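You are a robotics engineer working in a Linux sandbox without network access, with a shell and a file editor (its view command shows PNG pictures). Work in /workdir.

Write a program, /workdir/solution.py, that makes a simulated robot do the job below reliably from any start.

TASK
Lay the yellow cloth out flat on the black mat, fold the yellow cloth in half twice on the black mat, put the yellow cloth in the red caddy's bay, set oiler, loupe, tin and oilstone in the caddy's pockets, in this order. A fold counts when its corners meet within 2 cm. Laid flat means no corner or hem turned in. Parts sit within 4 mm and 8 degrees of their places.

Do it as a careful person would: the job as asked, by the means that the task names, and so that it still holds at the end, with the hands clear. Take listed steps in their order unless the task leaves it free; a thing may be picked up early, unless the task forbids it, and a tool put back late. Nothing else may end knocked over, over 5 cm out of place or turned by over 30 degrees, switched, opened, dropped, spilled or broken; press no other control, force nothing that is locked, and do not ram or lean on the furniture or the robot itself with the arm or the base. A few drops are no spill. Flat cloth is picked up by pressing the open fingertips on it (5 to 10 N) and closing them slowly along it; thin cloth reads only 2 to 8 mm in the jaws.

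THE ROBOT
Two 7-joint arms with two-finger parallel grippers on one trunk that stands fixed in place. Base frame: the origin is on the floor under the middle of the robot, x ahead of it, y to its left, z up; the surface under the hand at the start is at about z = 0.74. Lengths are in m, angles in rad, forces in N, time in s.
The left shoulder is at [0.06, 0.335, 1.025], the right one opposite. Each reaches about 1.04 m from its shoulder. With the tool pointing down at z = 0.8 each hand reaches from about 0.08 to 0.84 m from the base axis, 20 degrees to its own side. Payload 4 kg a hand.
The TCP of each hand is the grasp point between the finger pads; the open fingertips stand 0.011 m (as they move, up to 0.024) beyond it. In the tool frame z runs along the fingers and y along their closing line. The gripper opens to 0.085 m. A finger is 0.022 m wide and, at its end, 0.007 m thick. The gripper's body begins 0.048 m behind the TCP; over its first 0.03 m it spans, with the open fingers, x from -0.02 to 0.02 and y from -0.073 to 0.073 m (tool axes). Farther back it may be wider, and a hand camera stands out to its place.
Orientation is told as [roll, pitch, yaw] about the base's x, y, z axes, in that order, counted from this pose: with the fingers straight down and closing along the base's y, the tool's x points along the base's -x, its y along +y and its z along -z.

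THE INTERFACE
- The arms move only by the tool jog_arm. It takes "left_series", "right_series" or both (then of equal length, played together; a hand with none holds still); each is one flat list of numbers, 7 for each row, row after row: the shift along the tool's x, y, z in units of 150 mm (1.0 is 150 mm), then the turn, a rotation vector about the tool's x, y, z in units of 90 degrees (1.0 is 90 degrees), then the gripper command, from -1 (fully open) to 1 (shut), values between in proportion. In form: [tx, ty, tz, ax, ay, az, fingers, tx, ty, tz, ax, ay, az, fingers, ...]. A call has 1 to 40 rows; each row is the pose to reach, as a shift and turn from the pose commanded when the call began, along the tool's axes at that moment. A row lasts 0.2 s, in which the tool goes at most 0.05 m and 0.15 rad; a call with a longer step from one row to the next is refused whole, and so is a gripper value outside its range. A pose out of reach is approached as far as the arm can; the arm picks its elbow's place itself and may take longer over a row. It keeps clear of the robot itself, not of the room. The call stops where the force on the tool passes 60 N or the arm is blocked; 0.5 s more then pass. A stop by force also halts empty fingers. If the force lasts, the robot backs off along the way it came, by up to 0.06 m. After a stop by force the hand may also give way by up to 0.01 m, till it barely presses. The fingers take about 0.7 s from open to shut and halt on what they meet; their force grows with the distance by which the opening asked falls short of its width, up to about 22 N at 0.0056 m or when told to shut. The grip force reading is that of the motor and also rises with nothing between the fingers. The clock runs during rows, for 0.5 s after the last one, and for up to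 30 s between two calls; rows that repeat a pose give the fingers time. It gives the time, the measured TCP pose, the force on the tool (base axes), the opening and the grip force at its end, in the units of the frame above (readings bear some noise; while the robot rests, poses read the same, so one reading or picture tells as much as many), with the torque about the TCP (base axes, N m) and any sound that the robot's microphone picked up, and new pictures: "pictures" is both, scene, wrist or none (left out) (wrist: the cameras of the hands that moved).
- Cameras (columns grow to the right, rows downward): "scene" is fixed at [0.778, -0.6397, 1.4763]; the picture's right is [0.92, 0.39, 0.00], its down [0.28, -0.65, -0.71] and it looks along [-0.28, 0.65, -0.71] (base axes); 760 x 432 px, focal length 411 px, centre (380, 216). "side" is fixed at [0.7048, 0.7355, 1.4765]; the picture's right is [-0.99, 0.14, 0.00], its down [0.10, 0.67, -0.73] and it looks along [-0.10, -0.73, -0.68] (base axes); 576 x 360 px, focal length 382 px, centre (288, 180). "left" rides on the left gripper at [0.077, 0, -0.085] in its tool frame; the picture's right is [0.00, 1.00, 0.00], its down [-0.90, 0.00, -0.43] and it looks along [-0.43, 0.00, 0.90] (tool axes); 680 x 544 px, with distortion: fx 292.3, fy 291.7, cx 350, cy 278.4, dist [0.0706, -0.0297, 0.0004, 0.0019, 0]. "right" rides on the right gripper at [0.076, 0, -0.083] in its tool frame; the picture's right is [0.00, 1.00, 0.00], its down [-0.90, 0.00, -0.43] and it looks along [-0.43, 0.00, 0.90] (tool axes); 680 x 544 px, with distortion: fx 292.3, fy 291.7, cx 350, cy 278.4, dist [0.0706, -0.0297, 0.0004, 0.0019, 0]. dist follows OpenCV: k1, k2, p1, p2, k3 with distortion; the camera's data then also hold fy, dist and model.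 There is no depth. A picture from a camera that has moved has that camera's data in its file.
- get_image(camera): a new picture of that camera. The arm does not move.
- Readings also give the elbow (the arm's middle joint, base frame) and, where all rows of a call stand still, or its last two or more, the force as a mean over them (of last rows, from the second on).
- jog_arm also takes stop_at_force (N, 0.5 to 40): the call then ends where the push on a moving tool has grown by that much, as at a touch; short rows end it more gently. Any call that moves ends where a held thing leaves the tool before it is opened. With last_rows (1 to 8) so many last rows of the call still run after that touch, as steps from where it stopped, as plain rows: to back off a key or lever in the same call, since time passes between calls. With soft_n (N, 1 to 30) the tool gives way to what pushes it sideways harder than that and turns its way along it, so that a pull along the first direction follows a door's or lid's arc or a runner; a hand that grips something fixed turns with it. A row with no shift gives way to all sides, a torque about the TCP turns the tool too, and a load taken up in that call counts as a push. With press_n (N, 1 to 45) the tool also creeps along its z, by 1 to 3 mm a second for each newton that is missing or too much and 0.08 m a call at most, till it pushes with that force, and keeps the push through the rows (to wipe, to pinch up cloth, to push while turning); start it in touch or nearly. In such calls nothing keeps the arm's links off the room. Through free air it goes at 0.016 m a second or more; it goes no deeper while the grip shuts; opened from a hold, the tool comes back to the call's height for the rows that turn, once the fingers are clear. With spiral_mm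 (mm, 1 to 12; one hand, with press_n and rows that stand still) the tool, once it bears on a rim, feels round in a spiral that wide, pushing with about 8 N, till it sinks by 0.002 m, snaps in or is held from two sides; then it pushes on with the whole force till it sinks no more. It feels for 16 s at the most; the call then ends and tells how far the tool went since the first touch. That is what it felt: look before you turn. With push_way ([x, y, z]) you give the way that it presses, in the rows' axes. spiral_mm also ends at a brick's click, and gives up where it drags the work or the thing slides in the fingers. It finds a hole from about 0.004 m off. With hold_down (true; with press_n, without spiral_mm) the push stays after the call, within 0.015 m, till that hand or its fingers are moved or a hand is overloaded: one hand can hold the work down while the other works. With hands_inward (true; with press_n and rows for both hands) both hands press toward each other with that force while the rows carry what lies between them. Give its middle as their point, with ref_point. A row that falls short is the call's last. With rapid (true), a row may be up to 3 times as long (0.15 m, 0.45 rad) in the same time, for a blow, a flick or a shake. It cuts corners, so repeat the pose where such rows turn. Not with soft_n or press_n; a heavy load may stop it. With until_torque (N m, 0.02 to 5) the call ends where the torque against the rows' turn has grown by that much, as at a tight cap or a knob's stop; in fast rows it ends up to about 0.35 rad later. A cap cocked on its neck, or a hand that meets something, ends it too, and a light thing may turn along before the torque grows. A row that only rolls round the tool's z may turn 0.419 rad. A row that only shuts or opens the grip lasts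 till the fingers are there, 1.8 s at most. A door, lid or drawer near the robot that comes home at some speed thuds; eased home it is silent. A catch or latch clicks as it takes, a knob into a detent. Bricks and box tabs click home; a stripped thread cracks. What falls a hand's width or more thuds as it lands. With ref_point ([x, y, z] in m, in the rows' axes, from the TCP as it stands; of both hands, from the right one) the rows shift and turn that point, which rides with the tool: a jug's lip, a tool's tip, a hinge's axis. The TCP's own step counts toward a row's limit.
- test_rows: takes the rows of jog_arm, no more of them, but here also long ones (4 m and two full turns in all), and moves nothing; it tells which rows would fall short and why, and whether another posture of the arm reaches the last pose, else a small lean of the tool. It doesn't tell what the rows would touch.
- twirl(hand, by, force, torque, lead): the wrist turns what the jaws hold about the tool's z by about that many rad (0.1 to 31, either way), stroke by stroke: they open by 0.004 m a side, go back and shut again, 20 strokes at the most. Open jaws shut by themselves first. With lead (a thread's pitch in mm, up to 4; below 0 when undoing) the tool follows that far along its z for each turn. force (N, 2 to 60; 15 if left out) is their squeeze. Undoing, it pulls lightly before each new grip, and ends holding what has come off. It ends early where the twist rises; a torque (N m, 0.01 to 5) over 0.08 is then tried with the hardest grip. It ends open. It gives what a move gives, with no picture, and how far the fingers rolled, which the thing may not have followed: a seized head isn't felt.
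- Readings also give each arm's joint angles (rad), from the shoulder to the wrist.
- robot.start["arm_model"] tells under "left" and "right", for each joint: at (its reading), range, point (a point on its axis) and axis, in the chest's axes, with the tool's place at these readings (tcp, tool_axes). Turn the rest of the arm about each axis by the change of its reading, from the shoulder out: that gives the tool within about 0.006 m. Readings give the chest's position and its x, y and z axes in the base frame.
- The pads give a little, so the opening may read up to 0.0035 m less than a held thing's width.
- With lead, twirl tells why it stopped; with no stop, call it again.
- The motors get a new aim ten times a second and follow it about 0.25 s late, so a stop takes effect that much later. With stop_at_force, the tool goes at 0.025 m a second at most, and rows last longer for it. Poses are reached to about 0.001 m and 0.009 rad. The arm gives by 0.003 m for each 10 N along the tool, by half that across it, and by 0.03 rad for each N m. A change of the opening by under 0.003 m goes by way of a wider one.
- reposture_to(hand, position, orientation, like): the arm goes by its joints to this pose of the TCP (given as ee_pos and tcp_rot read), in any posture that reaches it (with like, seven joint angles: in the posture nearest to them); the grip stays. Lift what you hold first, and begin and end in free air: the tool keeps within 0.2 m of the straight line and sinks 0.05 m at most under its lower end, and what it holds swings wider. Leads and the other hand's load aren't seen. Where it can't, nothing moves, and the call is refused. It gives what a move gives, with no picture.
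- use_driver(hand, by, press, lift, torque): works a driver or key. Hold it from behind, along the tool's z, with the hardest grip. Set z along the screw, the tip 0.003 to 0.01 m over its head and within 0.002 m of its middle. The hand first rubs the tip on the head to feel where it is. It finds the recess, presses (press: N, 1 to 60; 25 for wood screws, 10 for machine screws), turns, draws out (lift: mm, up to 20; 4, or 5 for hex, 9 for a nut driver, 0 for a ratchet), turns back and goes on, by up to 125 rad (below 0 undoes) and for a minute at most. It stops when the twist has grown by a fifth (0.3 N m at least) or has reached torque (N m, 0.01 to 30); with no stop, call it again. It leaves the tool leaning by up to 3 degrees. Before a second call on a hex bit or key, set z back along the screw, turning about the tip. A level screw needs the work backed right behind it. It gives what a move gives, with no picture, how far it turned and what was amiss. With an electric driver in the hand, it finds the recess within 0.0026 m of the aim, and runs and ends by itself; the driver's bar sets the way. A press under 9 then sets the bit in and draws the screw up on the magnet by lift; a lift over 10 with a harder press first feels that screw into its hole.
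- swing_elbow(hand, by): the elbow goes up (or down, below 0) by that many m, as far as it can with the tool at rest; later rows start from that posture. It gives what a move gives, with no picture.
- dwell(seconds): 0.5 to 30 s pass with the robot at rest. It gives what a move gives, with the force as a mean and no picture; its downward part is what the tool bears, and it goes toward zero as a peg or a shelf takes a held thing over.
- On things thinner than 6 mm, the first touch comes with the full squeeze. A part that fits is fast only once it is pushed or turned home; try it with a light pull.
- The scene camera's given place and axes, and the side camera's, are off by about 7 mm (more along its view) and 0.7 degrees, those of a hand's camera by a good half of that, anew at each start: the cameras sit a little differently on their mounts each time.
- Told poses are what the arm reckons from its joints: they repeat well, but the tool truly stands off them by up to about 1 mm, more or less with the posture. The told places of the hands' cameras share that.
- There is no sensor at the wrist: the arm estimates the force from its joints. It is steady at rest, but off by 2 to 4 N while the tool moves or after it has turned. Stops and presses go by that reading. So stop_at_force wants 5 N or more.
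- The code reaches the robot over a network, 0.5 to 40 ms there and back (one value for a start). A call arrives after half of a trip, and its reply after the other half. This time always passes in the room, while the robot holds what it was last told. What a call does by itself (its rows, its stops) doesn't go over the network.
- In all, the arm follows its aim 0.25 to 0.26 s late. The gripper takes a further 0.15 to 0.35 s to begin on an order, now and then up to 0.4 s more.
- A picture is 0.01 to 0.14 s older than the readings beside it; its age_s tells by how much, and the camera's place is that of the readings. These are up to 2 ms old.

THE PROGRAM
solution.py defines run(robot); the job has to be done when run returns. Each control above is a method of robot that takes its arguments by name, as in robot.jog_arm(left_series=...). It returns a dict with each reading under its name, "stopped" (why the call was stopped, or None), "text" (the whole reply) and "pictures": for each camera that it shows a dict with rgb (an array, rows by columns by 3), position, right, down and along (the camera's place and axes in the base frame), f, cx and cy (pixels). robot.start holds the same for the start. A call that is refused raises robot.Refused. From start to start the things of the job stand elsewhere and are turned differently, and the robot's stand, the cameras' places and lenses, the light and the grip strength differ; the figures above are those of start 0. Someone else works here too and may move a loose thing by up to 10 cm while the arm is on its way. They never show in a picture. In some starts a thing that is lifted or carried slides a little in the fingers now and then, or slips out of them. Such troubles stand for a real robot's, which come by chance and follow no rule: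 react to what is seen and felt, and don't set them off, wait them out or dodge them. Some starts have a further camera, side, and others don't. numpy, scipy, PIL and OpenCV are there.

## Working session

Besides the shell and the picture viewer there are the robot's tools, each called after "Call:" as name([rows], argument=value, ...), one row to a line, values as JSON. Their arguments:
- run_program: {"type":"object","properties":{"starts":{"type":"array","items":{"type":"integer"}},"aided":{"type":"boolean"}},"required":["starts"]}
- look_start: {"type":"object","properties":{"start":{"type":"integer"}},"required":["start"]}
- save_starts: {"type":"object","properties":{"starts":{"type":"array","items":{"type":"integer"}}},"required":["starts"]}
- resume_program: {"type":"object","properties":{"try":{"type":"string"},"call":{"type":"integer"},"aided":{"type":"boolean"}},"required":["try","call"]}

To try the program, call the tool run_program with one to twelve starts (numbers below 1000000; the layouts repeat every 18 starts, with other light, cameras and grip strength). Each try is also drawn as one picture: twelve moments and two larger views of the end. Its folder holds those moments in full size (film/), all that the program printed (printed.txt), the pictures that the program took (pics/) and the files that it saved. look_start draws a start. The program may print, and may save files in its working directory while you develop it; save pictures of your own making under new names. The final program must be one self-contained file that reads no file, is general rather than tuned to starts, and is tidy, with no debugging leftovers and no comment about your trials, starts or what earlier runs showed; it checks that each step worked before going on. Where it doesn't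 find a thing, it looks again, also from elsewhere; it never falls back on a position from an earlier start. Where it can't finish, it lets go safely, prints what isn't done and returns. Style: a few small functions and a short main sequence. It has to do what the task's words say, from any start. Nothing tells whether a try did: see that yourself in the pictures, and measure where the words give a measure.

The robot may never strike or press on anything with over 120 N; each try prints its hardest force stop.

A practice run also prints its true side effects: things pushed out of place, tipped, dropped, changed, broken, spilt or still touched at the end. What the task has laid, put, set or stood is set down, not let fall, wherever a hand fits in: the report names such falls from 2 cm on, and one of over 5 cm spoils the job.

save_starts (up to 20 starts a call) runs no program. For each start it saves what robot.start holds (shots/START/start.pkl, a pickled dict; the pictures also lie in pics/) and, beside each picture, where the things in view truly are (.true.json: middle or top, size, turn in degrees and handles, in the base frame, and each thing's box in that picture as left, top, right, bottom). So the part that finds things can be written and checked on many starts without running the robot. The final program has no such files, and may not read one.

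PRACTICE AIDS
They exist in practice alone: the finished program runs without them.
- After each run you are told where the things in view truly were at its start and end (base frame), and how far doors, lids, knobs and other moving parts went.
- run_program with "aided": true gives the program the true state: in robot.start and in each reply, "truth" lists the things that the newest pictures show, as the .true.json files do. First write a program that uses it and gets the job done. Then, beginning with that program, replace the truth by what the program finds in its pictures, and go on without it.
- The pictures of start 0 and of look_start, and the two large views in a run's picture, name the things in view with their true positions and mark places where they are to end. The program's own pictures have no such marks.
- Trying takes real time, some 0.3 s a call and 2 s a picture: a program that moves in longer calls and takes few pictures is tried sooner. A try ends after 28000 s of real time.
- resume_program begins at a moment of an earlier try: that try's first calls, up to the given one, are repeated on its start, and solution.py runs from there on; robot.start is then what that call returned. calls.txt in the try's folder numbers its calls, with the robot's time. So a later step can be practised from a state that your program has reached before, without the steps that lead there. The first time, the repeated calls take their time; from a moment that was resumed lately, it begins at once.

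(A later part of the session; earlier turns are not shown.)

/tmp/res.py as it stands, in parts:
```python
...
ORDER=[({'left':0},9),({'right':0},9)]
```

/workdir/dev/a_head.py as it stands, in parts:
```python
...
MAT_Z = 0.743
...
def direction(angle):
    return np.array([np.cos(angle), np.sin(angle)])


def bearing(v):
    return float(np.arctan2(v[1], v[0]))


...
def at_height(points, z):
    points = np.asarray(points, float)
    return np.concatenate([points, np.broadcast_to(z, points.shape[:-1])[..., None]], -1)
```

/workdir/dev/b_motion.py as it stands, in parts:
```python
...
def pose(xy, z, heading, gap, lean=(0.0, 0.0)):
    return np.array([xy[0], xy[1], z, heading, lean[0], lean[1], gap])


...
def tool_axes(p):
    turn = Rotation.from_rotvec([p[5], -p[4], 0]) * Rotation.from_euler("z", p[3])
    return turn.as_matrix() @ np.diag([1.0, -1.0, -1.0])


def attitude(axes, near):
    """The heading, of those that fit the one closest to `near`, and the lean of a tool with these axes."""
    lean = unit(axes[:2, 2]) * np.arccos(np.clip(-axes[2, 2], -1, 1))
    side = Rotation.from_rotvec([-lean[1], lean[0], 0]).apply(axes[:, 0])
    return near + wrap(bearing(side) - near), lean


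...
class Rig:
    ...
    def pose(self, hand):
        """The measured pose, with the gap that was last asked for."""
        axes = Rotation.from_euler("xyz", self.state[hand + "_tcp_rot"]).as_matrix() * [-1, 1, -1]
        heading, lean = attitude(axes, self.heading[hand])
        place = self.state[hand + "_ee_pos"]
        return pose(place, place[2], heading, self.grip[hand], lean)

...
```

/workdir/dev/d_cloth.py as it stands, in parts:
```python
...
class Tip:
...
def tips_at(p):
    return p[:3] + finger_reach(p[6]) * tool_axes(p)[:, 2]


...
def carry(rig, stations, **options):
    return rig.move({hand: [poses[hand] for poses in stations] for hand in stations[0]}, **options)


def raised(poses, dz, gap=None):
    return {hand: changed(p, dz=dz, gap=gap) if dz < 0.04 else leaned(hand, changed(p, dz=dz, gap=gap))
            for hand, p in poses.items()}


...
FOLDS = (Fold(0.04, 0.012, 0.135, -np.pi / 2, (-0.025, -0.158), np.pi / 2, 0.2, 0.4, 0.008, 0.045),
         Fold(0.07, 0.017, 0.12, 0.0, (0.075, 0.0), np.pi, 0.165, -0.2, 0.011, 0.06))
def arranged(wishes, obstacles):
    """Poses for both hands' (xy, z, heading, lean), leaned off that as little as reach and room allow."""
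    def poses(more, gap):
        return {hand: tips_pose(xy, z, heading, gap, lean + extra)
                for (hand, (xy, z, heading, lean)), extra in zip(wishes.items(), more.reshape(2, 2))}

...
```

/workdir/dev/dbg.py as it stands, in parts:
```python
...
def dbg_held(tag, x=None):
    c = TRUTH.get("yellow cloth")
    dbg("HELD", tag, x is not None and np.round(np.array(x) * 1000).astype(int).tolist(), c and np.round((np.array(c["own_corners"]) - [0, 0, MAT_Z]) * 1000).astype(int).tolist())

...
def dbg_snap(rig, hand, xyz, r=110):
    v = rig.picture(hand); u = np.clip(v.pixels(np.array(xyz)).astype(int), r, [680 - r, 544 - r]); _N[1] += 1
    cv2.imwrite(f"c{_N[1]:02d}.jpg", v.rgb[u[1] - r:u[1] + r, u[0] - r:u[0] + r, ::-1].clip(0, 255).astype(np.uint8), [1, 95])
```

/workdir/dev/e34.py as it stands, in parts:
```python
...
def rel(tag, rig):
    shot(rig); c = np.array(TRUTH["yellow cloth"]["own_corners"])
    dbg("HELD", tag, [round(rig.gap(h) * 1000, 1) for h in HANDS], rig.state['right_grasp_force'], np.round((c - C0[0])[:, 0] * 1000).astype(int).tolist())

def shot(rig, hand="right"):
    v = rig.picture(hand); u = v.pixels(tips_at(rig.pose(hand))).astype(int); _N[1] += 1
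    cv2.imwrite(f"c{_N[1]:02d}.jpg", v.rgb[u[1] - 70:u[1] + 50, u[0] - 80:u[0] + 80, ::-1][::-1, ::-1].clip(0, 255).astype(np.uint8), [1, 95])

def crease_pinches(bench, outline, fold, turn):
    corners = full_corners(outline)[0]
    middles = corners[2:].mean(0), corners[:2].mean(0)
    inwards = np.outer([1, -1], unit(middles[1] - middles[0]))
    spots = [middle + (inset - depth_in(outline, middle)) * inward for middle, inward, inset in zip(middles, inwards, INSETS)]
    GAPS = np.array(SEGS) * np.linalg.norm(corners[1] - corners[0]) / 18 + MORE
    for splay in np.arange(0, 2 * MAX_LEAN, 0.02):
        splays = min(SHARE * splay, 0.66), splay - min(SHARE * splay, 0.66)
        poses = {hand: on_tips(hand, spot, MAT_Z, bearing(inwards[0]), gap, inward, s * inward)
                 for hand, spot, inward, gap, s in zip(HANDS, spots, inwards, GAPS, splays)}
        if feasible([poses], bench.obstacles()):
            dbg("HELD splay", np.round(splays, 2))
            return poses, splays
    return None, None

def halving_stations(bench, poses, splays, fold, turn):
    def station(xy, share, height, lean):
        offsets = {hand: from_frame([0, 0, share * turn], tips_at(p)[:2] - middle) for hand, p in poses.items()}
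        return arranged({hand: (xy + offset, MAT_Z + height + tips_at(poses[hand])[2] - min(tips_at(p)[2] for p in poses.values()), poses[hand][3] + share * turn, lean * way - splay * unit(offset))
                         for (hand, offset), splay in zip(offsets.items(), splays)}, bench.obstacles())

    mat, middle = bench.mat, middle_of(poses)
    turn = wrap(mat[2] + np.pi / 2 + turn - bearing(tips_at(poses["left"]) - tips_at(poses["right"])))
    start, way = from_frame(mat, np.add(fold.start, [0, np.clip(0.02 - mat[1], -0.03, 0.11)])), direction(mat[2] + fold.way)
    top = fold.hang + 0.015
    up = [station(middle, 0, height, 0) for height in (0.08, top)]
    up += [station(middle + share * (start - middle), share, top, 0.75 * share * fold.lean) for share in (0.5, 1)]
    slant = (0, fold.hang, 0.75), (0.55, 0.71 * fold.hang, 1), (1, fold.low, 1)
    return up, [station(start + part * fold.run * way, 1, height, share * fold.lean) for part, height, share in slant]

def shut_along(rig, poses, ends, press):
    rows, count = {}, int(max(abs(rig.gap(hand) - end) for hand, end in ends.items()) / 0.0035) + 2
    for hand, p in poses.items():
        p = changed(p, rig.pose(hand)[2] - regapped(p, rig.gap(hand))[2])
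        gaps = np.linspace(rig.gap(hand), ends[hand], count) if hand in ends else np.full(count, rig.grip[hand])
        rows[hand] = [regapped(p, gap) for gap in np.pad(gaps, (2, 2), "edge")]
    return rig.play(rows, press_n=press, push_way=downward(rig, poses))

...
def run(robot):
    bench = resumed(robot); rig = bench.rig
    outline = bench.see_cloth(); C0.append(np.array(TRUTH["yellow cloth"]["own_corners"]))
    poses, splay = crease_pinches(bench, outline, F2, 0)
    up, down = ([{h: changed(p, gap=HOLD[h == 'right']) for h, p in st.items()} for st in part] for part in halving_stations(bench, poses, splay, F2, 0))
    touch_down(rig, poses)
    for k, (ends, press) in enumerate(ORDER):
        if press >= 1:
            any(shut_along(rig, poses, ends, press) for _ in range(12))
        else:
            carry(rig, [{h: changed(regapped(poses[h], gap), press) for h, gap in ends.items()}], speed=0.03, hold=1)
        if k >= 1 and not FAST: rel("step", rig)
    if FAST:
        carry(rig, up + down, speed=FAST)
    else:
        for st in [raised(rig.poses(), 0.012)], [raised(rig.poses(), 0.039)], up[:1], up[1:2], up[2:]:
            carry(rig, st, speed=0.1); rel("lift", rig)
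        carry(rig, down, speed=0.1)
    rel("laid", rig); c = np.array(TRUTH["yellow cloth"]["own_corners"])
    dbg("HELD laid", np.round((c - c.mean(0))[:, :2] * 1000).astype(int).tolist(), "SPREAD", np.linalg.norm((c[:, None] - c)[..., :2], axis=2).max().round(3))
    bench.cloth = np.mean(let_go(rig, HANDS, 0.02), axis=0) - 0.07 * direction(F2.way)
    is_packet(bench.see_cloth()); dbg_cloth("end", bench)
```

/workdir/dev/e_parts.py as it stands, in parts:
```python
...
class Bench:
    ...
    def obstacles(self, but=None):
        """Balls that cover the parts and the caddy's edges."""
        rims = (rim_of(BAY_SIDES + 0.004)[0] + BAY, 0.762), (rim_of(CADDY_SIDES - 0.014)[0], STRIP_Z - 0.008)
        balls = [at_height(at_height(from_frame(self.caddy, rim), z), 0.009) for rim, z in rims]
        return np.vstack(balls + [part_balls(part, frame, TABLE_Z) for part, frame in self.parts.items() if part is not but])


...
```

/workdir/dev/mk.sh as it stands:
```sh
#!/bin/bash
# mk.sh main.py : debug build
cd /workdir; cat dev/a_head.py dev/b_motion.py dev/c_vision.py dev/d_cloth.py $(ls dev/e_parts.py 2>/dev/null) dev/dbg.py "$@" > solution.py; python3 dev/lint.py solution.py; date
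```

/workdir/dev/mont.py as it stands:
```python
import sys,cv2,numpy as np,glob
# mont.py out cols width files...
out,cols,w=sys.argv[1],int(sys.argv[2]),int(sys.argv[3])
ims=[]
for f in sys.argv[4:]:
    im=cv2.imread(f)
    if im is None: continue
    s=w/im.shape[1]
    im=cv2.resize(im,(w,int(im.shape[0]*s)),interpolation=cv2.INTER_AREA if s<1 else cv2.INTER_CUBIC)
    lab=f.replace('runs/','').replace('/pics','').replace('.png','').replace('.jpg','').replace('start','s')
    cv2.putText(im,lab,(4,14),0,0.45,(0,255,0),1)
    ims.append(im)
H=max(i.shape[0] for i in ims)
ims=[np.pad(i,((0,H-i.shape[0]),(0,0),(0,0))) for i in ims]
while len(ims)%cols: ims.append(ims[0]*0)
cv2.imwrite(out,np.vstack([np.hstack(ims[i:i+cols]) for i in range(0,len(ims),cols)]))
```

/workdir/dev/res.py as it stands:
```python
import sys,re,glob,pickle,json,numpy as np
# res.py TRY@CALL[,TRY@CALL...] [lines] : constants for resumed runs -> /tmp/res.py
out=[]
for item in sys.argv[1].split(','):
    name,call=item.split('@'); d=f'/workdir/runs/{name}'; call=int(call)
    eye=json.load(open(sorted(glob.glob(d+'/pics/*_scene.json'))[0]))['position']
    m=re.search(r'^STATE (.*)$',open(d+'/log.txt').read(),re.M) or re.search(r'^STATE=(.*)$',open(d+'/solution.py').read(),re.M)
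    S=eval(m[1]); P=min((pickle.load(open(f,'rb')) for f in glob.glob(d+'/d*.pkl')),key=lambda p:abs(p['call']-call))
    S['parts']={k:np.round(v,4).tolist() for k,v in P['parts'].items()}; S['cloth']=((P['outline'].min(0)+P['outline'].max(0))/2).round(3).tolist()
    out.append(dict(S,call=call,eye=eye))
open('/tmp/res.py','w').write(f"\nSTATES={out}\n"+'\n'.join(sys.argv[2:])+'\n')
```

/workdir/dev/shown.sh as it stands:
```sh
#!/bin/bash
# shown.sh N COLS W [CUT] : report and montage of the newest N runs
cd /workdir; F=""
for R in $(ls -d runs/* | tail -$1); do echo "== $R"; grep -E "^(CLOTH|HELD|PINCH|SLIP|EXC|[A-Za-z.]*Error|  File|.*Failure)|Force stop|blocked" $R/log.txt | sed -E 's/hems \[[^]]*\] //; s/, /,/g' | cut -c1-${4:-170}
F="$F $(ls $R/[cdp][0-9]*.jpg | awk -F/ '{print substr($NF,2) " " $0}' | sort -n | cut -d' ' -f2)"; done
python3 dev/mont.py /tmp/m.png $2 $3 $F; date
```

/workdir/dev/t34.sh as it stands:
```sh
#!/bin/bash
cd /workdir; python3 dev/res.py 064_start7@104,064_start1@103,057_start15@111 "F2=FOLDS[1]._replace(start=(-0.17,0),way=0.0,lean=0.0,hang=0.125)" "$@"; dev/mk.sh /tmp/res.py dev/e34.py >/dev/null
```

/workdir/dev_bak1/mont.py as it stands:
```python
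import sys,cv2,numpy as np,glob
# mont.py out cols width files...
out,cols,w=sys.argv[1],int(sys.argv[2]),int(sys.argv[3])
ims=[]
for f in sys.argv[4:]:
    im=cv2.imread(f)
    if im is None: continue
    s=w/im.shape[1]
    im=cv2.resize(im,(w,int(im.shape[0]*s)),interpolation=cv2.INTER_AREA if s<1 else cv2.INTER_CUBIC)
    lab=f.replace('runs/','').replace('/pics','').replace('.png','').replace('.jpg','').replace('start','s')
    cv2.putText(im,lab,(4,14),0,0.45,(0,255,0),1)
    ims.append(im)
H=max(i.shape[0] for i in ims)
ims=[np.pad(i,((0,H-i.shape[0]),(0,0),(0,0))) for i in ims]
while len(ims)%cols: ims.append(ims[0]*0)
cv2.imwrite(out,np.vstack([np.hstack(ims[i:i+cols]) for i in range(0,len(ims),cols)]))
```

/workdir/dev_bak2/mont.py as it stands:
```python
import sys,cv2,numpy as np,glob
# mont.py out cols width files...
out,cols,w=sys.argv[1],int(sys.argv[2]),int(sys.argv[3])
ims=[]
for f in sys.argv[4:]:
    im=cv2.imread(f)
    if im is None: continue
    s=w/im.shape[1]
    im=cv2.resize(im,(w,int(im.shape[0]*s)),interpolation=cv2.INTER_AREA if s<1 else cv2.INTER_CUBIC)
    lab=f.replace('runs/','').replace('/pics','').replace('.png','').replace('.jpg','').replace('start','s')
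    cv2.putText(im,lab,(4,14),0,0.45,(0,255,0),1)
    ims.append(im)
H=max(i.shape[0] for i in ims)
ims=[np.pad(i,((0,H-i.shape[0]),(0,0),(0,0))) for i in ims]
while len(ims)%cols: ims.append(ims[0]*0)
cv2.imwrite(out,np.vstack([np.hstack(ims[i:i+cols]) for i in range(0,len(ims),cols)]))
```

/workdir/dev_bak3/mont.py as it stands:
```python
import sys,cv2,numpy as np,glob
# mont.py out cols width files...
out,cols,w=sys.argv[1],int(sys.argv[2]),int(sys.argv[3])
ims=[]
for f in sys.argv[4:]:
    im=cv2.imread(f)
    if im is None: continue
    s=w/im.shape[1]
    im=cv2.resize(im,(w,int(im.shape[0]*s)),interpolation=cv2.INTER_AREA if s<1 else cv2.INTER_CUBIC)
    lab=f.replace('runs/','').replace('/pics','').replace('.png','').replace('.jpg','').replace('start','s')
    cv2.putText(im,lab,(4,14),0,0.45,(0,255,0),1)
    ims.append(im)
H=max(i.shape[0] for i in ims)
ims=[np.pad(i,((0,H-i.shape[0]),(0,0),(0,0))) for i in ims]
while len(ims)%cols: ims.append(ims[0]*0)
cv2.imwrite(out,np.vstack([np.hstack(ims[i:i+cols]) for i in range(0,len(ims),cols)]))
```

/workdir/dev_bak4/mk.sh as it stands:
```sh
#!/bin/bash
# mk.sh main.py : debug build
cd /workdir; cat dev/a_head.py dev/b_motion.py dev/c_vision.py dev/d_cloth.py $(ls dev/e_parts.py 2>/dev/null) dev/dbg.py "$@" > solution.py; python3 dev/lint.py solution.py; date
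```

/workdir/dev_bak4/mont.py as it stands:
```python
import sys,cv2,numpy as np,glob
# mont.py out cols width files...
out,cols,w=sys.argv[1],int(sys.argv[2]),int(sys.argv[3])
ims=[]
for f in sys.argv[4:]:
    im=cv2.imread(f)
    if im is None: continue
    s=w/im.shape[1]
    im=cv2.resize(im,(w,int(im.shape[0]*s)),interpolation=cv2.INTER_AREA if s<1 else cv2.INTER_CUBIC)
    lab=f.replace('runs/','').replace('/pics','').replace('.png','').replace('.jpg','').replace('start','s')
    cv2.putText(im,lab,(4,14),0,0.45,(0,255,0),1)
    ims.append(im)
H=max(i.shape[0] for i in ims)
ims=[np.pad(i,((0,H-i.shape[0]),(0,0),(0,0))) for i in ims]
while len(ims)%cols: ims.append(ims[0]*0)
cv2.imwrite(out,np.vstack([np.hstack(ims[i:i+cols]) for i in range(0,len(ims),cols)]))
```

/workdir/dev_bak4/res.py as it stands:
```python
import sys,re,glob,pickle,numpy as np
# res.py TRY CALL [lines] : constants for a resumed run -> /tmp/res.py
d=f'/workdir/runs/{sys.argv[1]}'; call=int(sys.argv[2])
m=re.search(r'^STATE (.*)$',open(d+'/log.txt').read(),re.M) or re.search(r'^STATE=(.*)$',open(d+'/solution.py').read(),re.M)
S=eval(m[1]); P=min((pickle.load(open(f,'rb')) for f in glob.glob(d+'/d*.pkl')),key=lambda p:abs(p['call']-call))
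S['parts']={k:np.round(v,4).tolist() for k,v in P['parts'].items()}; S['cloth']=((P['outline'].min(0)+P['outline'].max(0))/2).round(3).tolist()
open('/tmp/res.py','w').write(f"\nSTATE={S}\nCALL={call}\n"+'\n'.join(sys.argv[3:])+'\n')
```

View /tmp/m.png

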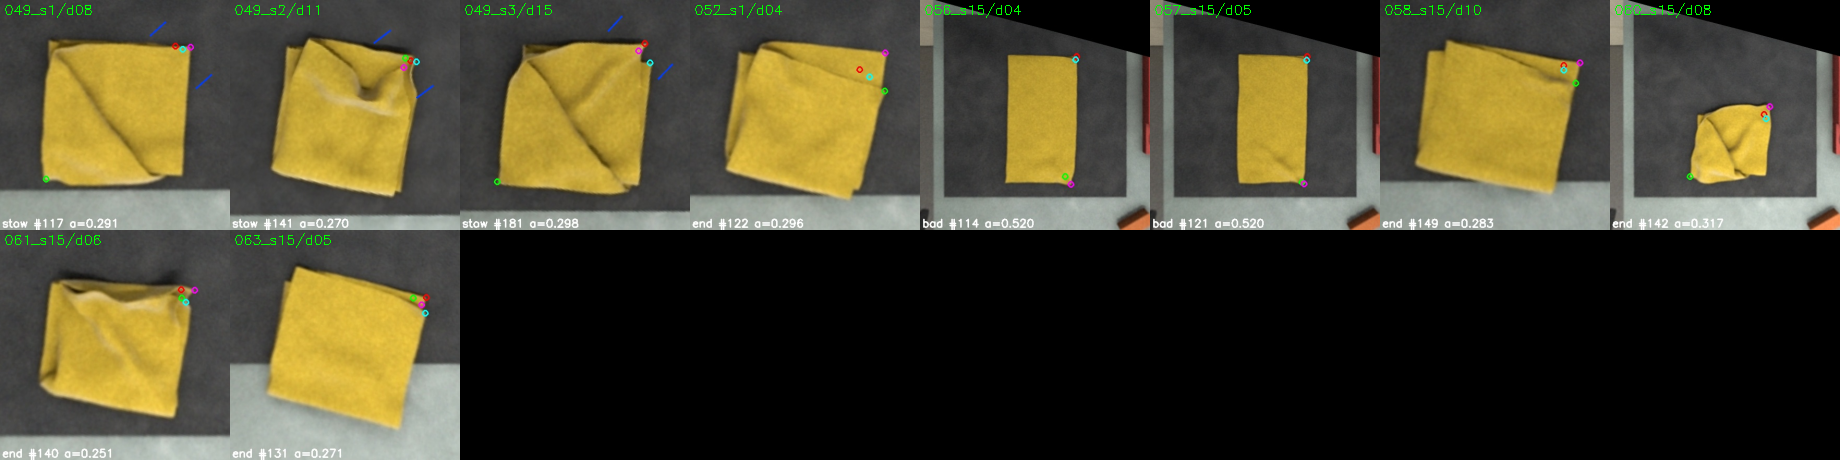

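```bash
cd /workdir; python3 - <<'EOF'
s=open('dev/e34.py').read()
a=s.index("def halving_stations"); b=s.index("def shut_along")
s=s[:a]+'''def halving_stations(bench, poses, splays, fold, turn):
    def station(xy, height, roll, yaw):
        spin, wishes = Rotation.from_euler("xz", [roll, yaw]), {}
        for hand, p in poses.items():
            place = at_height(xy, MAT_Z + height) + spin.apply(tips_at(p) - pivot)
            wishes[hand] = (place, place[2], *attitude(spin.as_matrix() @ tool_axes(p), p[3]))
        return arranged(wishes, bench.obstacles())

    mat, pivot = bench.mat, tips_at(poses["right"])
    start, way, top = np.array([mat[0] + fold.start[0], pivot[1]]), direction(fold.way), fold.hang + 0.03
    up = [station(pivot[:2], 0.06, 0.6 * TILT, 0), station(pivot[:2], 0.085, TILT, 0), station(pivot[:2], top, TILT, 0), station(start, top, TILT, 0)]
    slant = (0, fold.hang, 0), (0.55, 0.71 * fold.hang, 0.4), (1, fold.low, 1)
    return up, [station(start + part * fold.run * way, height, TILT * (1 - share), -TILT * share * way[0]) for part, height, share in slant]

'''+s[b:]
s=s.replace("[raised(rig.poses(), 0.012)], [raised(rig.poses(), 0.039)], up[:1], up[1:2], up[2:]","[raised(rig.poses(), 0.012)], up[:2], up[2:]")
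s=s.replace("        carry(rig, down, speed=0.1)\n","        dbg_snap(rig, 'scene', tips_at(rig.pose('right')) + [0, 0.06, -0.03], 55); carry(rig, down, speed=0.1)\n")
open('dev/e35.py','w').write(s)
EOF
cat > dev/t35.sh <<'EOF'
#!/bin/bash
cd /workdir; python3 dev/res.py 064_start7@104,064_start1@103,057_start15@111 "F2=FOLDS[1]._replace(start=(-0.17,0),way=0.0,lean=0.0,hang=0.115,run=0.15)" "SHARE=0.5; INSETS=(0.013,0.018); SEGS=(2,2); MORE=0.005; FAST=0; HOLD=(0,0); TILT=0.6" "ORDER=[({'left':0},9),({'right':0},9)]" "$@"; dev/mk.sh /tmp/res.py dev/e35.py >/dev/null
EOF
chmod +x dev/t35.sh; dev/t35.sh
```

```text
(no output)
```

Call:
resume_program(try="064_start1", call=103, aided=true)

```text
start 1: the program ran to its end; ended at 286 s after 22 calls; force stops 0; side effects: none; picture: runs/089_start1/film.png
truly, at the start (base frame, m): yellow cloth middle [0.387, -0.197, 0.756], its own corners [[0.313, -0.264, 0.741], [0.369, -0.156, 0.741], [0.421, -0.118, 0.762], [0.328, -0.276, 0.744]], 25% lying open; black mat top [0.67, 0.095, 0.743], turned -90.0 degrees; red caddy's bay top [0.732, -0.26, 0.744], turned -90.0 degrees; black loupe middle [0.413, -0.075, 0.76], turned -11.0 degrees; small oiler middle [0.525, -0.432, 0.799], turned 89.0 degrees; marking blue tin middle [0.468, -0.208, 0.756], turned -169.0 degrees; orange oilstone middle [0.483, -0.337, 0.752], turned 46.0 degrees; red caddy middle [0.7, -0.26, 0.755], turned -90.0 degrees; blue plug middle [0.682, -0.483, 0.751], turned -90.0 degrees; blue lead middle [0.562, -0.525, 0.746]; blue plug middle [0.682, -0.567, 0.751], turned -90.0 degrees; yellow plug middle [0.682, -0.633, 0.751], turned -90.0 degrees; yellow lead middle [0.562, -0.675, 0.746]
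truly, at the end (base frame, m): yellow cloth middle [0.641, 0.076, 0.748], its own corners [[0.544, 0.078, 0.748], [0.542, 0.08, 0.75], [0.545, 0.056, 0.744], [0.561, 0.042, 0.744]], 27% lying open; black mat top [0.67, 0.095, 0.743], turned -90.0 degrees; red caddy's bay top [0.732, -0.26, 0.744], turned -90.0 degrees; black loupe middle [0.413, -0.075, 0.76], turned -11.0 degrees; small oiler middle [0.525, -0.432, 0.799], turned 89.0 degrees; marking blue tin middle [0.468, -0.208, 0.756], turned -169.0 degrees; orange oilstone middle [0.483, -0.337, 0.752], turned 46.0 degrees; red caddy middle [0.7, -0.26, 0.755], turned -90.0 degrees; blue lead middle [0.562, -0.525, 0.746]; blue plug middle [0.682, -0.483, 0.751], turned -90.0 degrees; blue plug middle [0.682, -0.567, 0.751], turned -90.0 degrees
```

```bash
cd /workdir; dev/t35.sh "TILT=0; SEGS=(2,3); MORE=0.007; INSETS=(0.013,0.022)"
```

```text
(no output)
```

Call:
resume_program(try="064_start1", call=103, aided=true)

```text
start 1: the program ran to its end; ended at 278 s after 22 calls; force stops 0; side effects: none; picture: runs/090_start1/film.png
truly, at the start (base frame, m): yellow cloth middle [0.387, -0.197, 0.756], its own corners [[0.313, -0.264, 0.741], [0.369, -0.156, 0.741], [0.421, -0.118, 0.762], [0.328, -0.276, 0.744]], 25% lying open; black mat top [0.67, 0.095, 0.743], turned -90.0 degrees; red caddy's bay top [0.732, -0.26, 0.744], turned -90.0 degrees; black loupe middle [0.413, -0.075, 0.76], turned -11.0 degrees; small oiler middle [0.525, -0.432, 0.799], turned 89.0 degrees; marking blue tin middle [0.468, -0.208, 0.756], turned -169.0 degrees; orange oilstone middle [0.483, -0.337, 0.752], turned 46.0 degrees; red caddy middle [0.7, -0.26, 0.755], turned -90.0 degrees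; blue plug middle [0.682, -0.483, 0.751], turned -90.0 degrees; blue lead middle [0.562, -0.525, 0.746]; blue plug middle [0.682, -0.567, 0.751], turned -90.0 degrees; yellow plug middle [0.682, -0.633, 0.751], turned -90.0 degrees; yellow lead middle [0.562, -0.675, 0.746]
truly, at the end (base frame, m): yellow cloth middle [0.603, 0.053, 0.748], its own corners [[0.524, 0.0, 0.753], [0.542, -0.019, 0.744], [0.54, -0.022, 0.747], [0.559, -0.025, 0.744]], 27% lying open; black mat top [0.67, 0.095, 0.743], turned -90.0 degrees; red caddy's bay top [0.732, -0.26, 0.744], turned -90.0 degrees; black loupe middle [0.413, -0.075, 0.76], turned -11.0 degrees; small oiler middle [0.525, -0.432, 0.799], turned 89.0 degrees; marking blue tin middle [0.468, -0.208, 0.756], turned -169.0 degrees; orange oilstone middle [0.483, -0.337, 0.752], turned 46.0 degrees; red caddy middle [0.7, -0.26, 0.755], turned -90.0 degrees; blue lead middle [0.562, -0.525, 0.746]; blue plug middle [0.682, -0.483, 0.751], turned -90.0 degrees; blue plug middle [0.682, -0.567, 0.751], turned -90.0 degrees
```

```bash
cd /workdir; dev/shown.sh 2 7 260 200
```

```text
== runs/089_start1
HELD splay [0.37 0.37]
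HELD step [2.7,4.3] 4.9 [-3,9,15,-18]
HELD lift [2.7,2.3] 31.9 [-4,7,14,-18]
HELD lift [2.7,2.3] 32.3 [-87,93,93,-90]
HELD lift [2.7,2.3] 31.8 [-290,-11,-10,-259]
HELD laid [2.7,2.3] 32.2 [-237,40,46,-213]
HELD laid [[-4,14],[-6,16],[-3,-8],[13,-22]] SPREAD 0.042
CLOTH end [[0.544,0.078,0.748],[0.542,0.08,0.75],[0.545,0.056,0.744],[0.561,0.042,0.744]] 0.27 0.774 spread 0.042 #125
== runs/090_start1
HELD splay [0.38 0.38]
HELD step [3.9,3.5] 31.5 [-13,24,26,-29]
HELD lift [3.5,3.5] 31.9 [-11,25,27,-28]
HELD lift [3.5,3.5] 32.3 [-62,83,85,-85]
HELD lift [3.5,3.5] 31.8 [-292,-17,-11,-259]
HELD laid [3.5,3.5] 31.8 [-257,41,41,-215]
HELD laid [[-18,16],[1,-2],[-2,-5],[17,-8]] SPREAD 0.043
CLOTH end [[0.524,0.0,0.753],[0.542,-0.019,0.744],[0.54,-0.022,0.747],[0.559,-0.025,0.744]] 0.27 0.767 spread 0.043 #125
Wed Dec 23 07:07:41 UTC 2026
```

View /tmp/m.png

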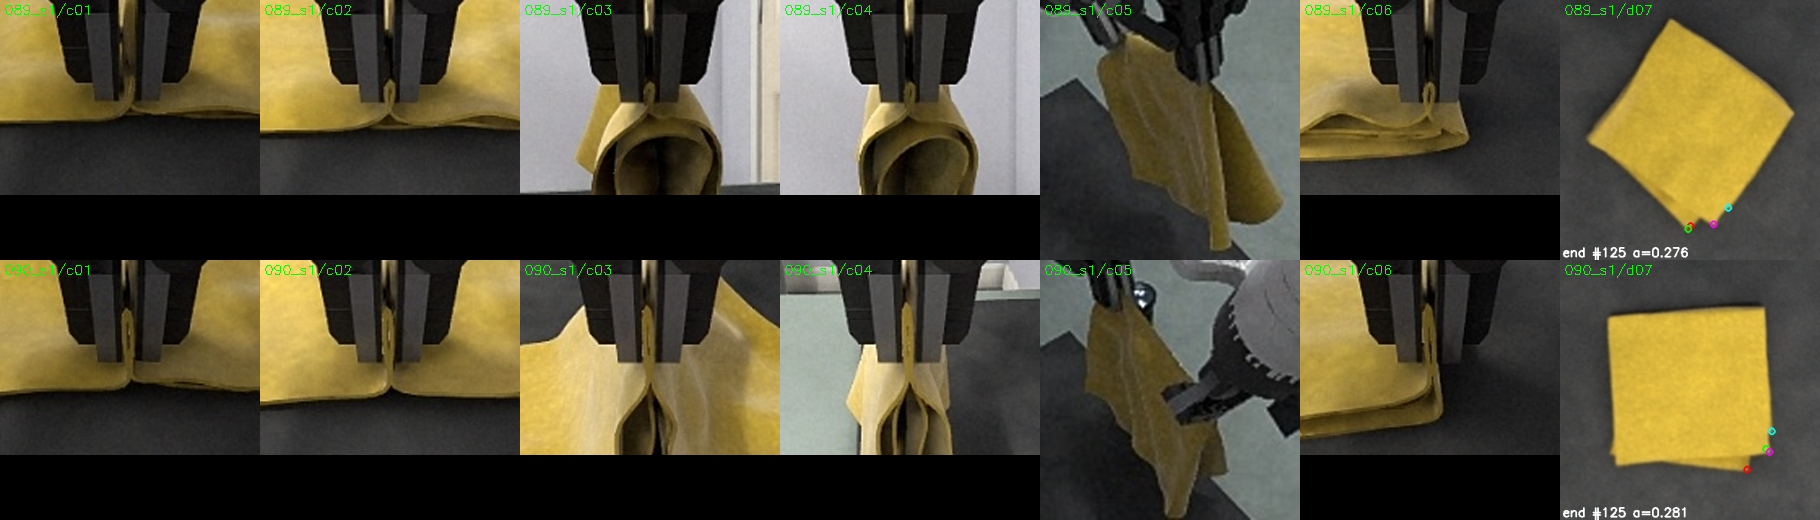

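```bash
cd /workdir; sed -i 's/(1, fold.low, 1)$/(1, fold.low, 1), (1.17, fold.low, 1)/' dev/e35.py; sed -i "s/dbg_snap(rig, 'scene', tips_at(rig.pose('right')) + \[0, 0.06, -0.03\], 55); //; s/\[raised(rig.poses(), 0.012)\], up\[:2\], up\[2:\]/[raised(rig.poses(), 0.012)], up/" dev/e35.py;  dev/t35.sh "TILT=0; SEGS=(2,3); MORE=0.007; INSETS=(0.013,0.022); F2=F2._replace(low=0.004, run=0.14)" "ORDER=[({'left':0},9),({'right':0},18)]"
```

```text
(no output)
```

Call:
resume_program(try="064_start1", call=103, aided=true)

```text
start 1: the program ran to its end; ended at 278 s after 19 calls; force stops 0; side effects: none; picture: runs/091_start1/film.png
truly, at the start (base frame, m): yellow cloth middle [0.387, -0.197, 0.756], its own corners [[0.313, -0.264, 0.741], [0.369, -0.156, 0.741], [0.421, -0.118, 0.762], [0.328, -0.276, 0.744]], 25% lying open; black mat top [0.67, 0.095, 0.743], turned -90.0 degrees; red caddy's bay top [0.732, -0.26, 0.744], turned -90.0 degrees; black loupe middle [0.413, -0.075, 0.76], turned -11.0 degrees; small oiler middle [0.525, -0.432, 0.799], turned 89.0 degrees; marking blue tin middle [0.468, -0.208, 0.756], turned -169.0 degrees; orange oilstone middle [0.483, -0.337, 0.752], turned 46.0 degrees; red caddy middle [0.7, -0.26, 0.755], turned -90.0 degrees; blue plug middle [0.682, -0.483, 0.751], turned -90.0 degrees; blue lead middle [0.562, -0.525, 0.746]; blue plug middle [0.682, -0.567, 0.751], turned -90.0 degrees; yellow plug middle [0.682, -0.633, 0.751], turned -90.0 degrees; yellow lead middle [0.562, -0.675, 0.746]
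truly, at the end (base frame, m): yellow cloth middle [0.616, 0.053, 0.748], its own corners [[0.538, 0.0, 0.756], [0.555, -0.02, 0.744], [0.556, -0.023, 0.748], [0.572, -0.025, 0.744]], 27% lying open; black mat top [0.67, 0.095, 0.743], turned -90.0 degrees; red caddy's bay top [0.732, -0.26, 0.744], turned -90.0 degrees; black loupe middle [0.413, -0.075, 0.76], turned -11.0 degrees; small oiler middle [0.525, -0.432, 0.799], turned 89.0 degrees; marking blue tin middle [0.468, -0.208, 0.756], turned -169.0 degrees; orange oilstone middle [0.483, -0.337, 0.752], turned 46.0 degrees; red caddy middle [0.7, -0.26, 0.755], turned -90.0 degrees; blue lead middle [0.562, -0.525, 0.746]; blue plug middle [0.682, -0.483, 0.751], turned -90.0 degrees; blue plug middle [0.682, -0.567, 0.751], turned -90.0 degrees
```

Call:
resume_program(try="064_start7", call=104, aided=true)

```text
start 7: the program ran to its end; ended at 294 s after 19 calls; force stops 0; side effects: none; picture: runs/092_start7/film.png
truly, at the start (base frame, m): yellow cloth middle [0.344, -0.173, 0.757], its own corners [[0.271, -0.233, 0.741], [0.3, -0.135, 0.741], [0.358, -0.042, 0.741], [0.314, -0.217, 0.742]], 26% lying open; black mat top [0.67, 0.145, 0.743], turned -90.0 degrees; red caddy's bay top [0.732, -0.21, 0.744], turned -90.0 degrees; black loupe middle [0.477, -0.125, 0.76], turned -107.0 degrees; small oiler middle [0.412, -0.244, 0.799], turned 134.0 degrees; marking blue tin middle [0.389, 0.031, 0.756], turned 131.0 degrees; orange oilstone middle [0.525, -0.311, 0.752], turned 108.0 degrees; blue lead middle [0.562, -0.475, 0.746]; red caddy middle [0.7, -0.21, 0.755], turned -90.0 degrees; blue plug middle [0.682, -0.433, 0.751], turned -90.0 degrees; blue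 plug middle [0.682, -0.517, 0.751], turned -90.0 degrees; yellow plug middle [0.682, -0.583, 0.751], turned -90.0 degrees; yellow lead middle [0.562, -0.625, 0.746]; yellow plug middle [0.682, -0.667, 0.751], turned -90.0 degrees
truly, at the end (base frame, m): yellow cloth middle [0.609, 0.107, 0.748], its own corners [[0.521, 0.055, 0.747], [0.544, 0.039, 0.758], [0.55, 0.033, 0.746], [0.546, 0.038, 0.751]], 28% lying open; black mat top [0.67, 0.145, 0.743], turned -90.0 degrees; red caddy's bay top [0.732, -0.21, 0.744], turned -90.0 degrees; black loupe middle [0.477, -0.125, 0.76], turned -107.0 degrees; small oiler middle [0.412, -0.244, 0.799], turned 134.0 degrees; marking blue tin middle [0.389, 0.031, 0.756], turned 131.0 degrees; orange oilstone middle [0.525, -0.311, 0.752], turned 108.0 degrees; red caddy middle [0.7, -0.21, 0.755], turned -90.0 degrees; blue lead middle [0.562, -0.475, 0.746]; blue plug middle [0.682, -0.433, 0.751], turned -90.0 degrees; blue plug middle [0.682, -0.517, 0.751], turned -90.0 degrees
```

Call:
resume_program(try="057_start15", call=111, aided=true)

```text
start 15: the program ran to its end; ended at 282 s after 19 calls; force stops 0; side effects: none; picture: runs/093_start15/film.png
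truly, at the start (base frame, m): yellow cloth middle [0.35, -0.057, 0.756], its own corners [[0.268, -0.088, 0.741], [0.335, -0.007, 0.741], [0.388, -0.027, 0.777], [0.31, -0.157, 0.742]], 25% lying open; black mat top [0.67, 0.195, 0.743], turned -90.0 degrees; red caddy's bay top [0.732, -0.16, 0.744], turned -90.0 degrees; black loupe middle [0.272, -0.116, 0.76], turned 148.0 degrees; small oiler middle [0.511, -0.274, 0.799], turned -48.0 degrees; marking blue tin middle [0.49, -0.125, 0.756], turned -164.0 degrees; orange oilstone middle [0.419, -0.019, 0.752], turned -60.0 degrees; red caddy middle [0.7, -0.16, 0.755], turned -90.0 degrees; blue lead middle [0.562, -0.425, 0.746]; blue plug middle [0.682, -0.383, 0.751], turned -90.0 degrees; blue plug middle [0.682, -0.467, 0.751], turned -90.0 degrees
truly, at the end (base frame, m): yellow cloth middle [0.613, 0.177, 0.748], its own corners [[0.528, 0.124, 0.745], [0.553, 0.107, 0.752], [0.552, 0.102, 0.752], [0.567, 0.099, 0.744]], 28% lying open; black mat top [0.67, 0.195, 0.743], turned -90.0 degrees; red caddy's bay top [0.732, -0.16, 0.744], turned -90.0 degrees; black loupe middle [0.271, -0.116, 0.76], turned 148.0 degrees; small oiler middle [0.511, -0.274, 0.799], turned -48.0 degrees; marking blue tin middle [0.49, -0.125, 0.756], turned -164.0 degrees; orange oilstone middle [0.419, -0.019, 0.752], turned -60.0 degrees; red caddy middle [0.7, -0.16, 0.755], turned -90.0 degrees; blue lead middle [0.562, -0.425, 0.746]; blue plug middle [0.682, -0.383, 0.751], turned -90.0 degrees; blue plug middle [0.682, -0.467, 0.751], turned -90.0 degrees
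truly, parts that move: door lever turns from 0 (shut) to 40 (open) degrees: -0 at the start, -0 to -0 on the way, -0 at the end
```

```bash
cd /workdir; dev/shown.sh 3 5 260 200
```

```text
== runs/091_start1
HELD splay [0.38 0.38]
HELD step [3.5,3.5] 31.5 [-20,25,26,-32]
HELD lift [3.1,3.5] 31.4 [-17,26,27,-29]
HELD lift [3.1,3.5] 31.7 [-295,-12,-9,-261]
HELD laid [3.5,3.9] 31.7 [-246,51,55,-205]
HELD laid [[-18,17],[0,-3],[1,-6],[16,-9]] SPREAD 0.043
CLOTH end [[0.538,0.0,0.756],[0.555,-0.02,0.744],[0.556,-0.023,0.748],[0.572,-0.025,0.744]] 0.27 0.766 spread 0.042 #122
== runs/092_start7
HELD splay [0.42 0.42]
HELD step [4.8,4.4] 11.8 [26,41,-26,-26]
HELD lift [4.4,4.0] 11.4 [26,40,-28,-28]
HELD lift [4.4,4.0] 11.4 [-3,-12,-292,-298]
HELD laid [4.8,3.6] 37.8 [27,53,-242,-246]
HELD laid [[-20,15],[7,-3],[9,-8],[5,-3]] SPREAD 0.037
CLOTH end [[0.521,0.055,0.747],[0.544,0.039,0.758],[0.55,0.033,0.746],[0.546,0.038,0.751]] 0.28 0.763 spread 0.036 #123
== runs/093_start15
HELD splay [0.37 0.37]
HELD step [3.3,3.7] 28.0 [-18,25,26,-35]
HELD lift [3.3,3.7] 27.8 [-17,26,27,-34]
HELD lift [3.3,3.7] 27.5 [-284,-18,-18,-249]
HELD laid [3.7,4.1] 27.3 [-255,49,50,-206]
HELD laid [[-22,17],[3,-1],[2,-6],[16,-8]] SPREAD 0.045
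CLOTH end [[0.528,0.124,0.745],[0.553,0.107,0.752],[0.552,0.102,0.752],[0.567,0.099,0.744]] 0.28 0.767 spread 0.046 #130
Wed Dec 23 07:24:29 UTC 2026
```

View /tmp/m.png

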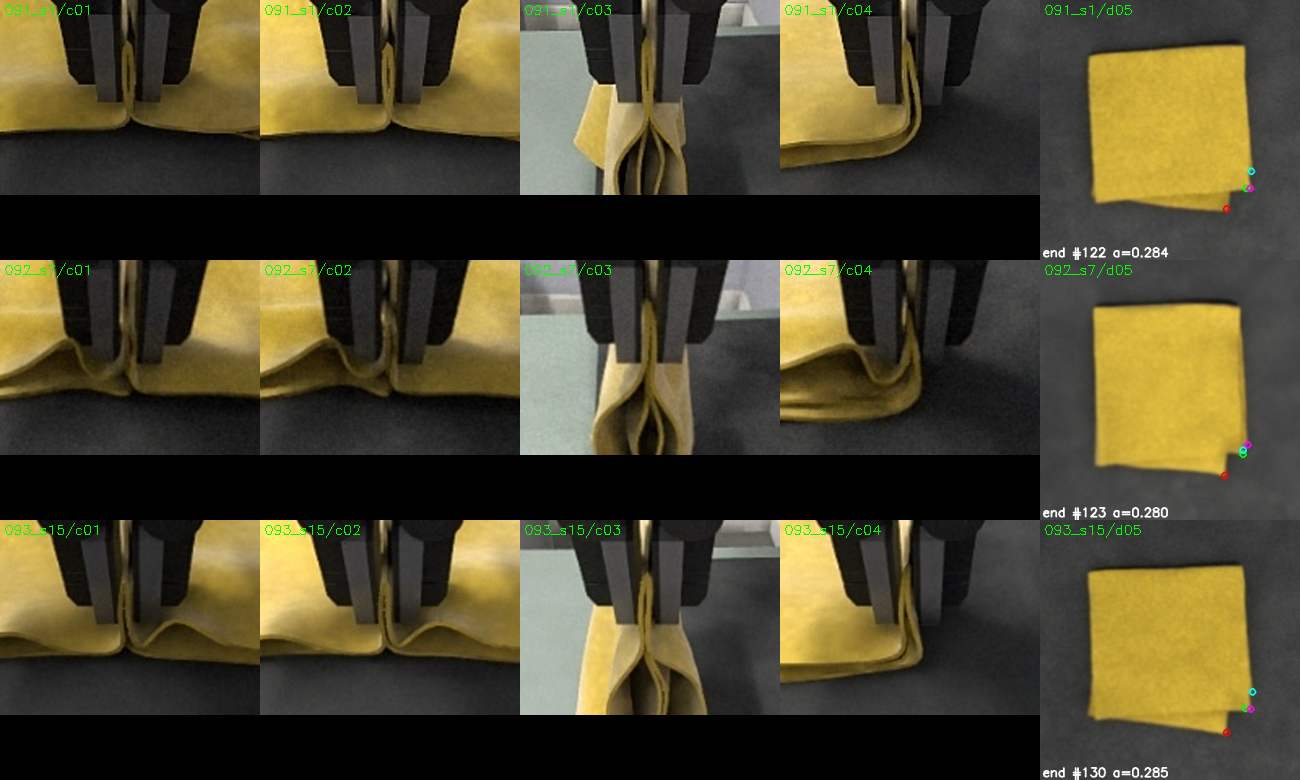

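```bash
cd /workdir; python3 - <<'EOF'
s=open('dev/e35.py').read()
s=s.replace("if k >= 1 and not FAST: rel(\"step\", rig)","if k == len(ORDER) - 1: rel(\"step\", rig); shot(rig, 'left')")
s=s.replace("bearing(inwards[0]), gap, inward","bearing(-inward), gap, inward")
s=s.replace("[raised(rig.poses(), 0.012)], up:","[up]:").replace("""rel("lift", rig)
""","""rel("lift", rig); shot(rig, 'left'); dbg_held("up")
""")
open('dev/e35.py','w').write(s)
EOF
dev/t35.sh "TILT=0; SEGS=(3,3); MORE=0.007; INSETS=(0.024,0.022); F2=F2._replace(low=0.004, run=0.14)" "ORDER=[({'left':0,'right':0},14)]"
```

```text
(no output)
```

Call:
resume_program(try="064_start1", call=103, aided=true)

```text
start 1: the program ran to its end; ended at 269 s after 18 calls; force stops 0; side effects: none; picture: runs/094_start1/film.png
truly, at the start (base frame, m): yellow cloth middle [0.387, -0.197, 0.756], its own corners [[0.313, -0.264, 0.741], [0.369, -0.156, 0.741], [0.421, -0.118, 0.762], [0.328, -0.276, 0.744]], 25% lying open; black mat top [0.67, 0.095, 0.743], turned -90.0 degrees; red caddy's bay top [0.732, -0.26, 0.744], turned -90.0 degrees; black loupe middle [0.413, -0.075, 0.76], turned -11.0 degrees; small oiler middle [0.525, -0.432, 0.799], turned 89.0 degrees; marking blue tin middle [0.468, -0.208, 0.756], turned -169.0 degrees; orange oilstone middle [0.483, -0.337, 0.752], turned 46.0 degrees; red caddy middle [0.7, -0.26, 0.755], turned -90.0 degrees; blue plug middle [0.682, -0.483, 0.751], turned -90.0 degrees; blue lead middle [0.562, -0.525, 0.746]; blue plug middle [0.682, -0.567, 0.751], turned -90.0 degrees; yellow plug middle [0.682, -0.633, 0.751], turned -90.0 degrees; yellow lead middle [0.562, -0.675, 0.746]
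truly, at the end (base frame, m): yellow cloth middle [0.624, 0.057, 0.749], its own corners [[0.548, 0.003, 0.747], [0.551, -0.006, 0.745], [0.55, -0.011, 0.745], [0.587, -0.02, 0.744]], 26% lying open; black mat top [0.67, 0.095, 0.743], turned -90.0 degrees; red caddy's bay top [0.732, -0.26, 0.744], turned -90.0 degrees; black loupe middle [0.413, -0.075, 0.76], turned -11.0 degrees; small oiler middle [0.525, -0.432, 0.799], turned 89.0 degrees; marking blue tin middle [0.468, -0.208, 0.756], turned -169.0 degrees; orange oilstone middle [0.483, -0.337, 0.752], turned 46.0 degrees; red caddy middle [0.7, -0.26, 0.755], turned -90.0 degrees; blue lead middle [0.562, -0.525, 0.746]; blue plug middle [0.682, -0.483, 0.751], turned -90.0 degrees; blue plug middle [0.682, -0.567, 0.751], turned -90.0 degrees
```

Call:
resume_program(try="064_start7", call=104, aided=true)

```text
start 7: the program ran to its end; ended at 286 s after 18 calls; force stops 0; side effects: none; picture: runs/095_start7/film.png
truly, at the start (base frame, m): yellow cloth middle [0.344, -0.173, 0.757], its own corners [[0.271, -0.233, 0.741], [0.3, -0.135, 0.741], [0.358, -0.042, 0.741], [0.314, -0.217, 0.742]], 26% lying open; black mat top [0.67, 0.145, 0.743], turned -90.0 degrees; red caddy's bay top [0.732, -0.21, 0.744], turned -90.0 degrees; black loupe middle [0.477, -0.125, 0.76], turned -107.0 degrees; small oiler middle [0.412, -0.244, 0.799], turned 134.0 degrees; marking blue tin middle [0.389, 0.031, 0.756], turned 131.0 degrees; orange oilstone middle [0.525, -0.311, 0.752], turned 108.0 degrees; blue lead middle [0.562, -0.475, 0.746]; red caddy middle [0.7, -0.21, 0.755], turned -90.0 degrees; blue plug middle [0.682, -0.433, 0.751], turned -90.0 degrees; blue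 plug middle [0.682, -0.517, 0.751], turned -90.0 degrees; yellow plug middle [0.682, -0.583, 0.751], turned -90.0 degrees; yellow lead middle [0.562, -0.625, 0.746]; yellow plug middle [0.682, -0.667, 0.751], turned -90.0 degrees
truly, at the end (base frame, m): yellow cloth middle [0.622, 0.117, 0.75], its own corners [[0.521, 0.085, 0.745], [0.538, 0.067, 0.753], [0.559, 0.055, 0.746], [0.549, 0.066, 0.745]], 28% lying open; black mat top [0.67, 0.145, 0.743], turned -90.0 degrees; red caddy's bay top [0.732, -0.21, 0.744], turned -90.0 degrees; black loupe middle [0.477, -0.125, 0.76], turned -107.0 degrees; small oiler middle [0.412, -0.244, 0.799], turned 134.0 degrees; marking blue tin middle [0.389, 0.031, 0.756], turned 131.0 degrees; orange oilstone middle [0.525, -0.311, 0.752], turned 108.0 degrees; red caddy middle [0.7, -0.21, 0.755], turned -90.0 degrees; blue lead middle [0.562, -0.475, 0.746]; blue plug middle [0.682, -0.433, 0.751], turned -90.0 degrees; blue plug middle [0.682, -0.517, 0.751], turned -90.0 degrees
```

```bash
cd /workdir; dev/shown.sh 2 6 300 200
```

```text
== runs/094_start1
HELD splay [0.43 0.43]
HELD step [6.6,3.5] 31.6 [-15,25,26,-28]
HELD lift [3.5,3.5] 32.1 [-294,-10,-6,-252]
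HELD up False [[491,9,11],[495,-4,23],[496,-10,25],[525,-9,38]]
HELD laid [3.5,3.5] 31.5 [-233,49,52,-188]
HELD laid [[-11,12],[-8,3],[-8,-2],[27,-12]] SPREAD 0.044
CLOTH end [[0.548,0.003,0.747],[0.551,-0.006,0.745],[0.55,-0.011,0.745],[0.587,-0.02,0.744]] 0.26 0.774 spread 0.045 #121
== runs/095_start7
HELD splay [0.47 0.47]
HELD step [6.8,3.6] 26.9 [25,32,-24,-24]
HELD lift [3.2,3.6] 25.7 [23,-15,-284,-291]
HELD up False [[517,71,1],[480,56,11],[507,45,21],[500,46,16]]
HELD laid [4.0,4.0] 29.4 [24,41,-236,-246]
HELD laid [[-21,16],[-3,-2],[17,-13],[7,-2]] SPREAD 0.048
CLOTH end [[0.521,0.085,0.745],[0.538,0.067,0.753],[0.559,0.055,0.746],[0.549,0.066,0.745]] 0.28 0.783 spread 0.048 #122
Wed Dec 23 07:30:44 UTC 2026
```

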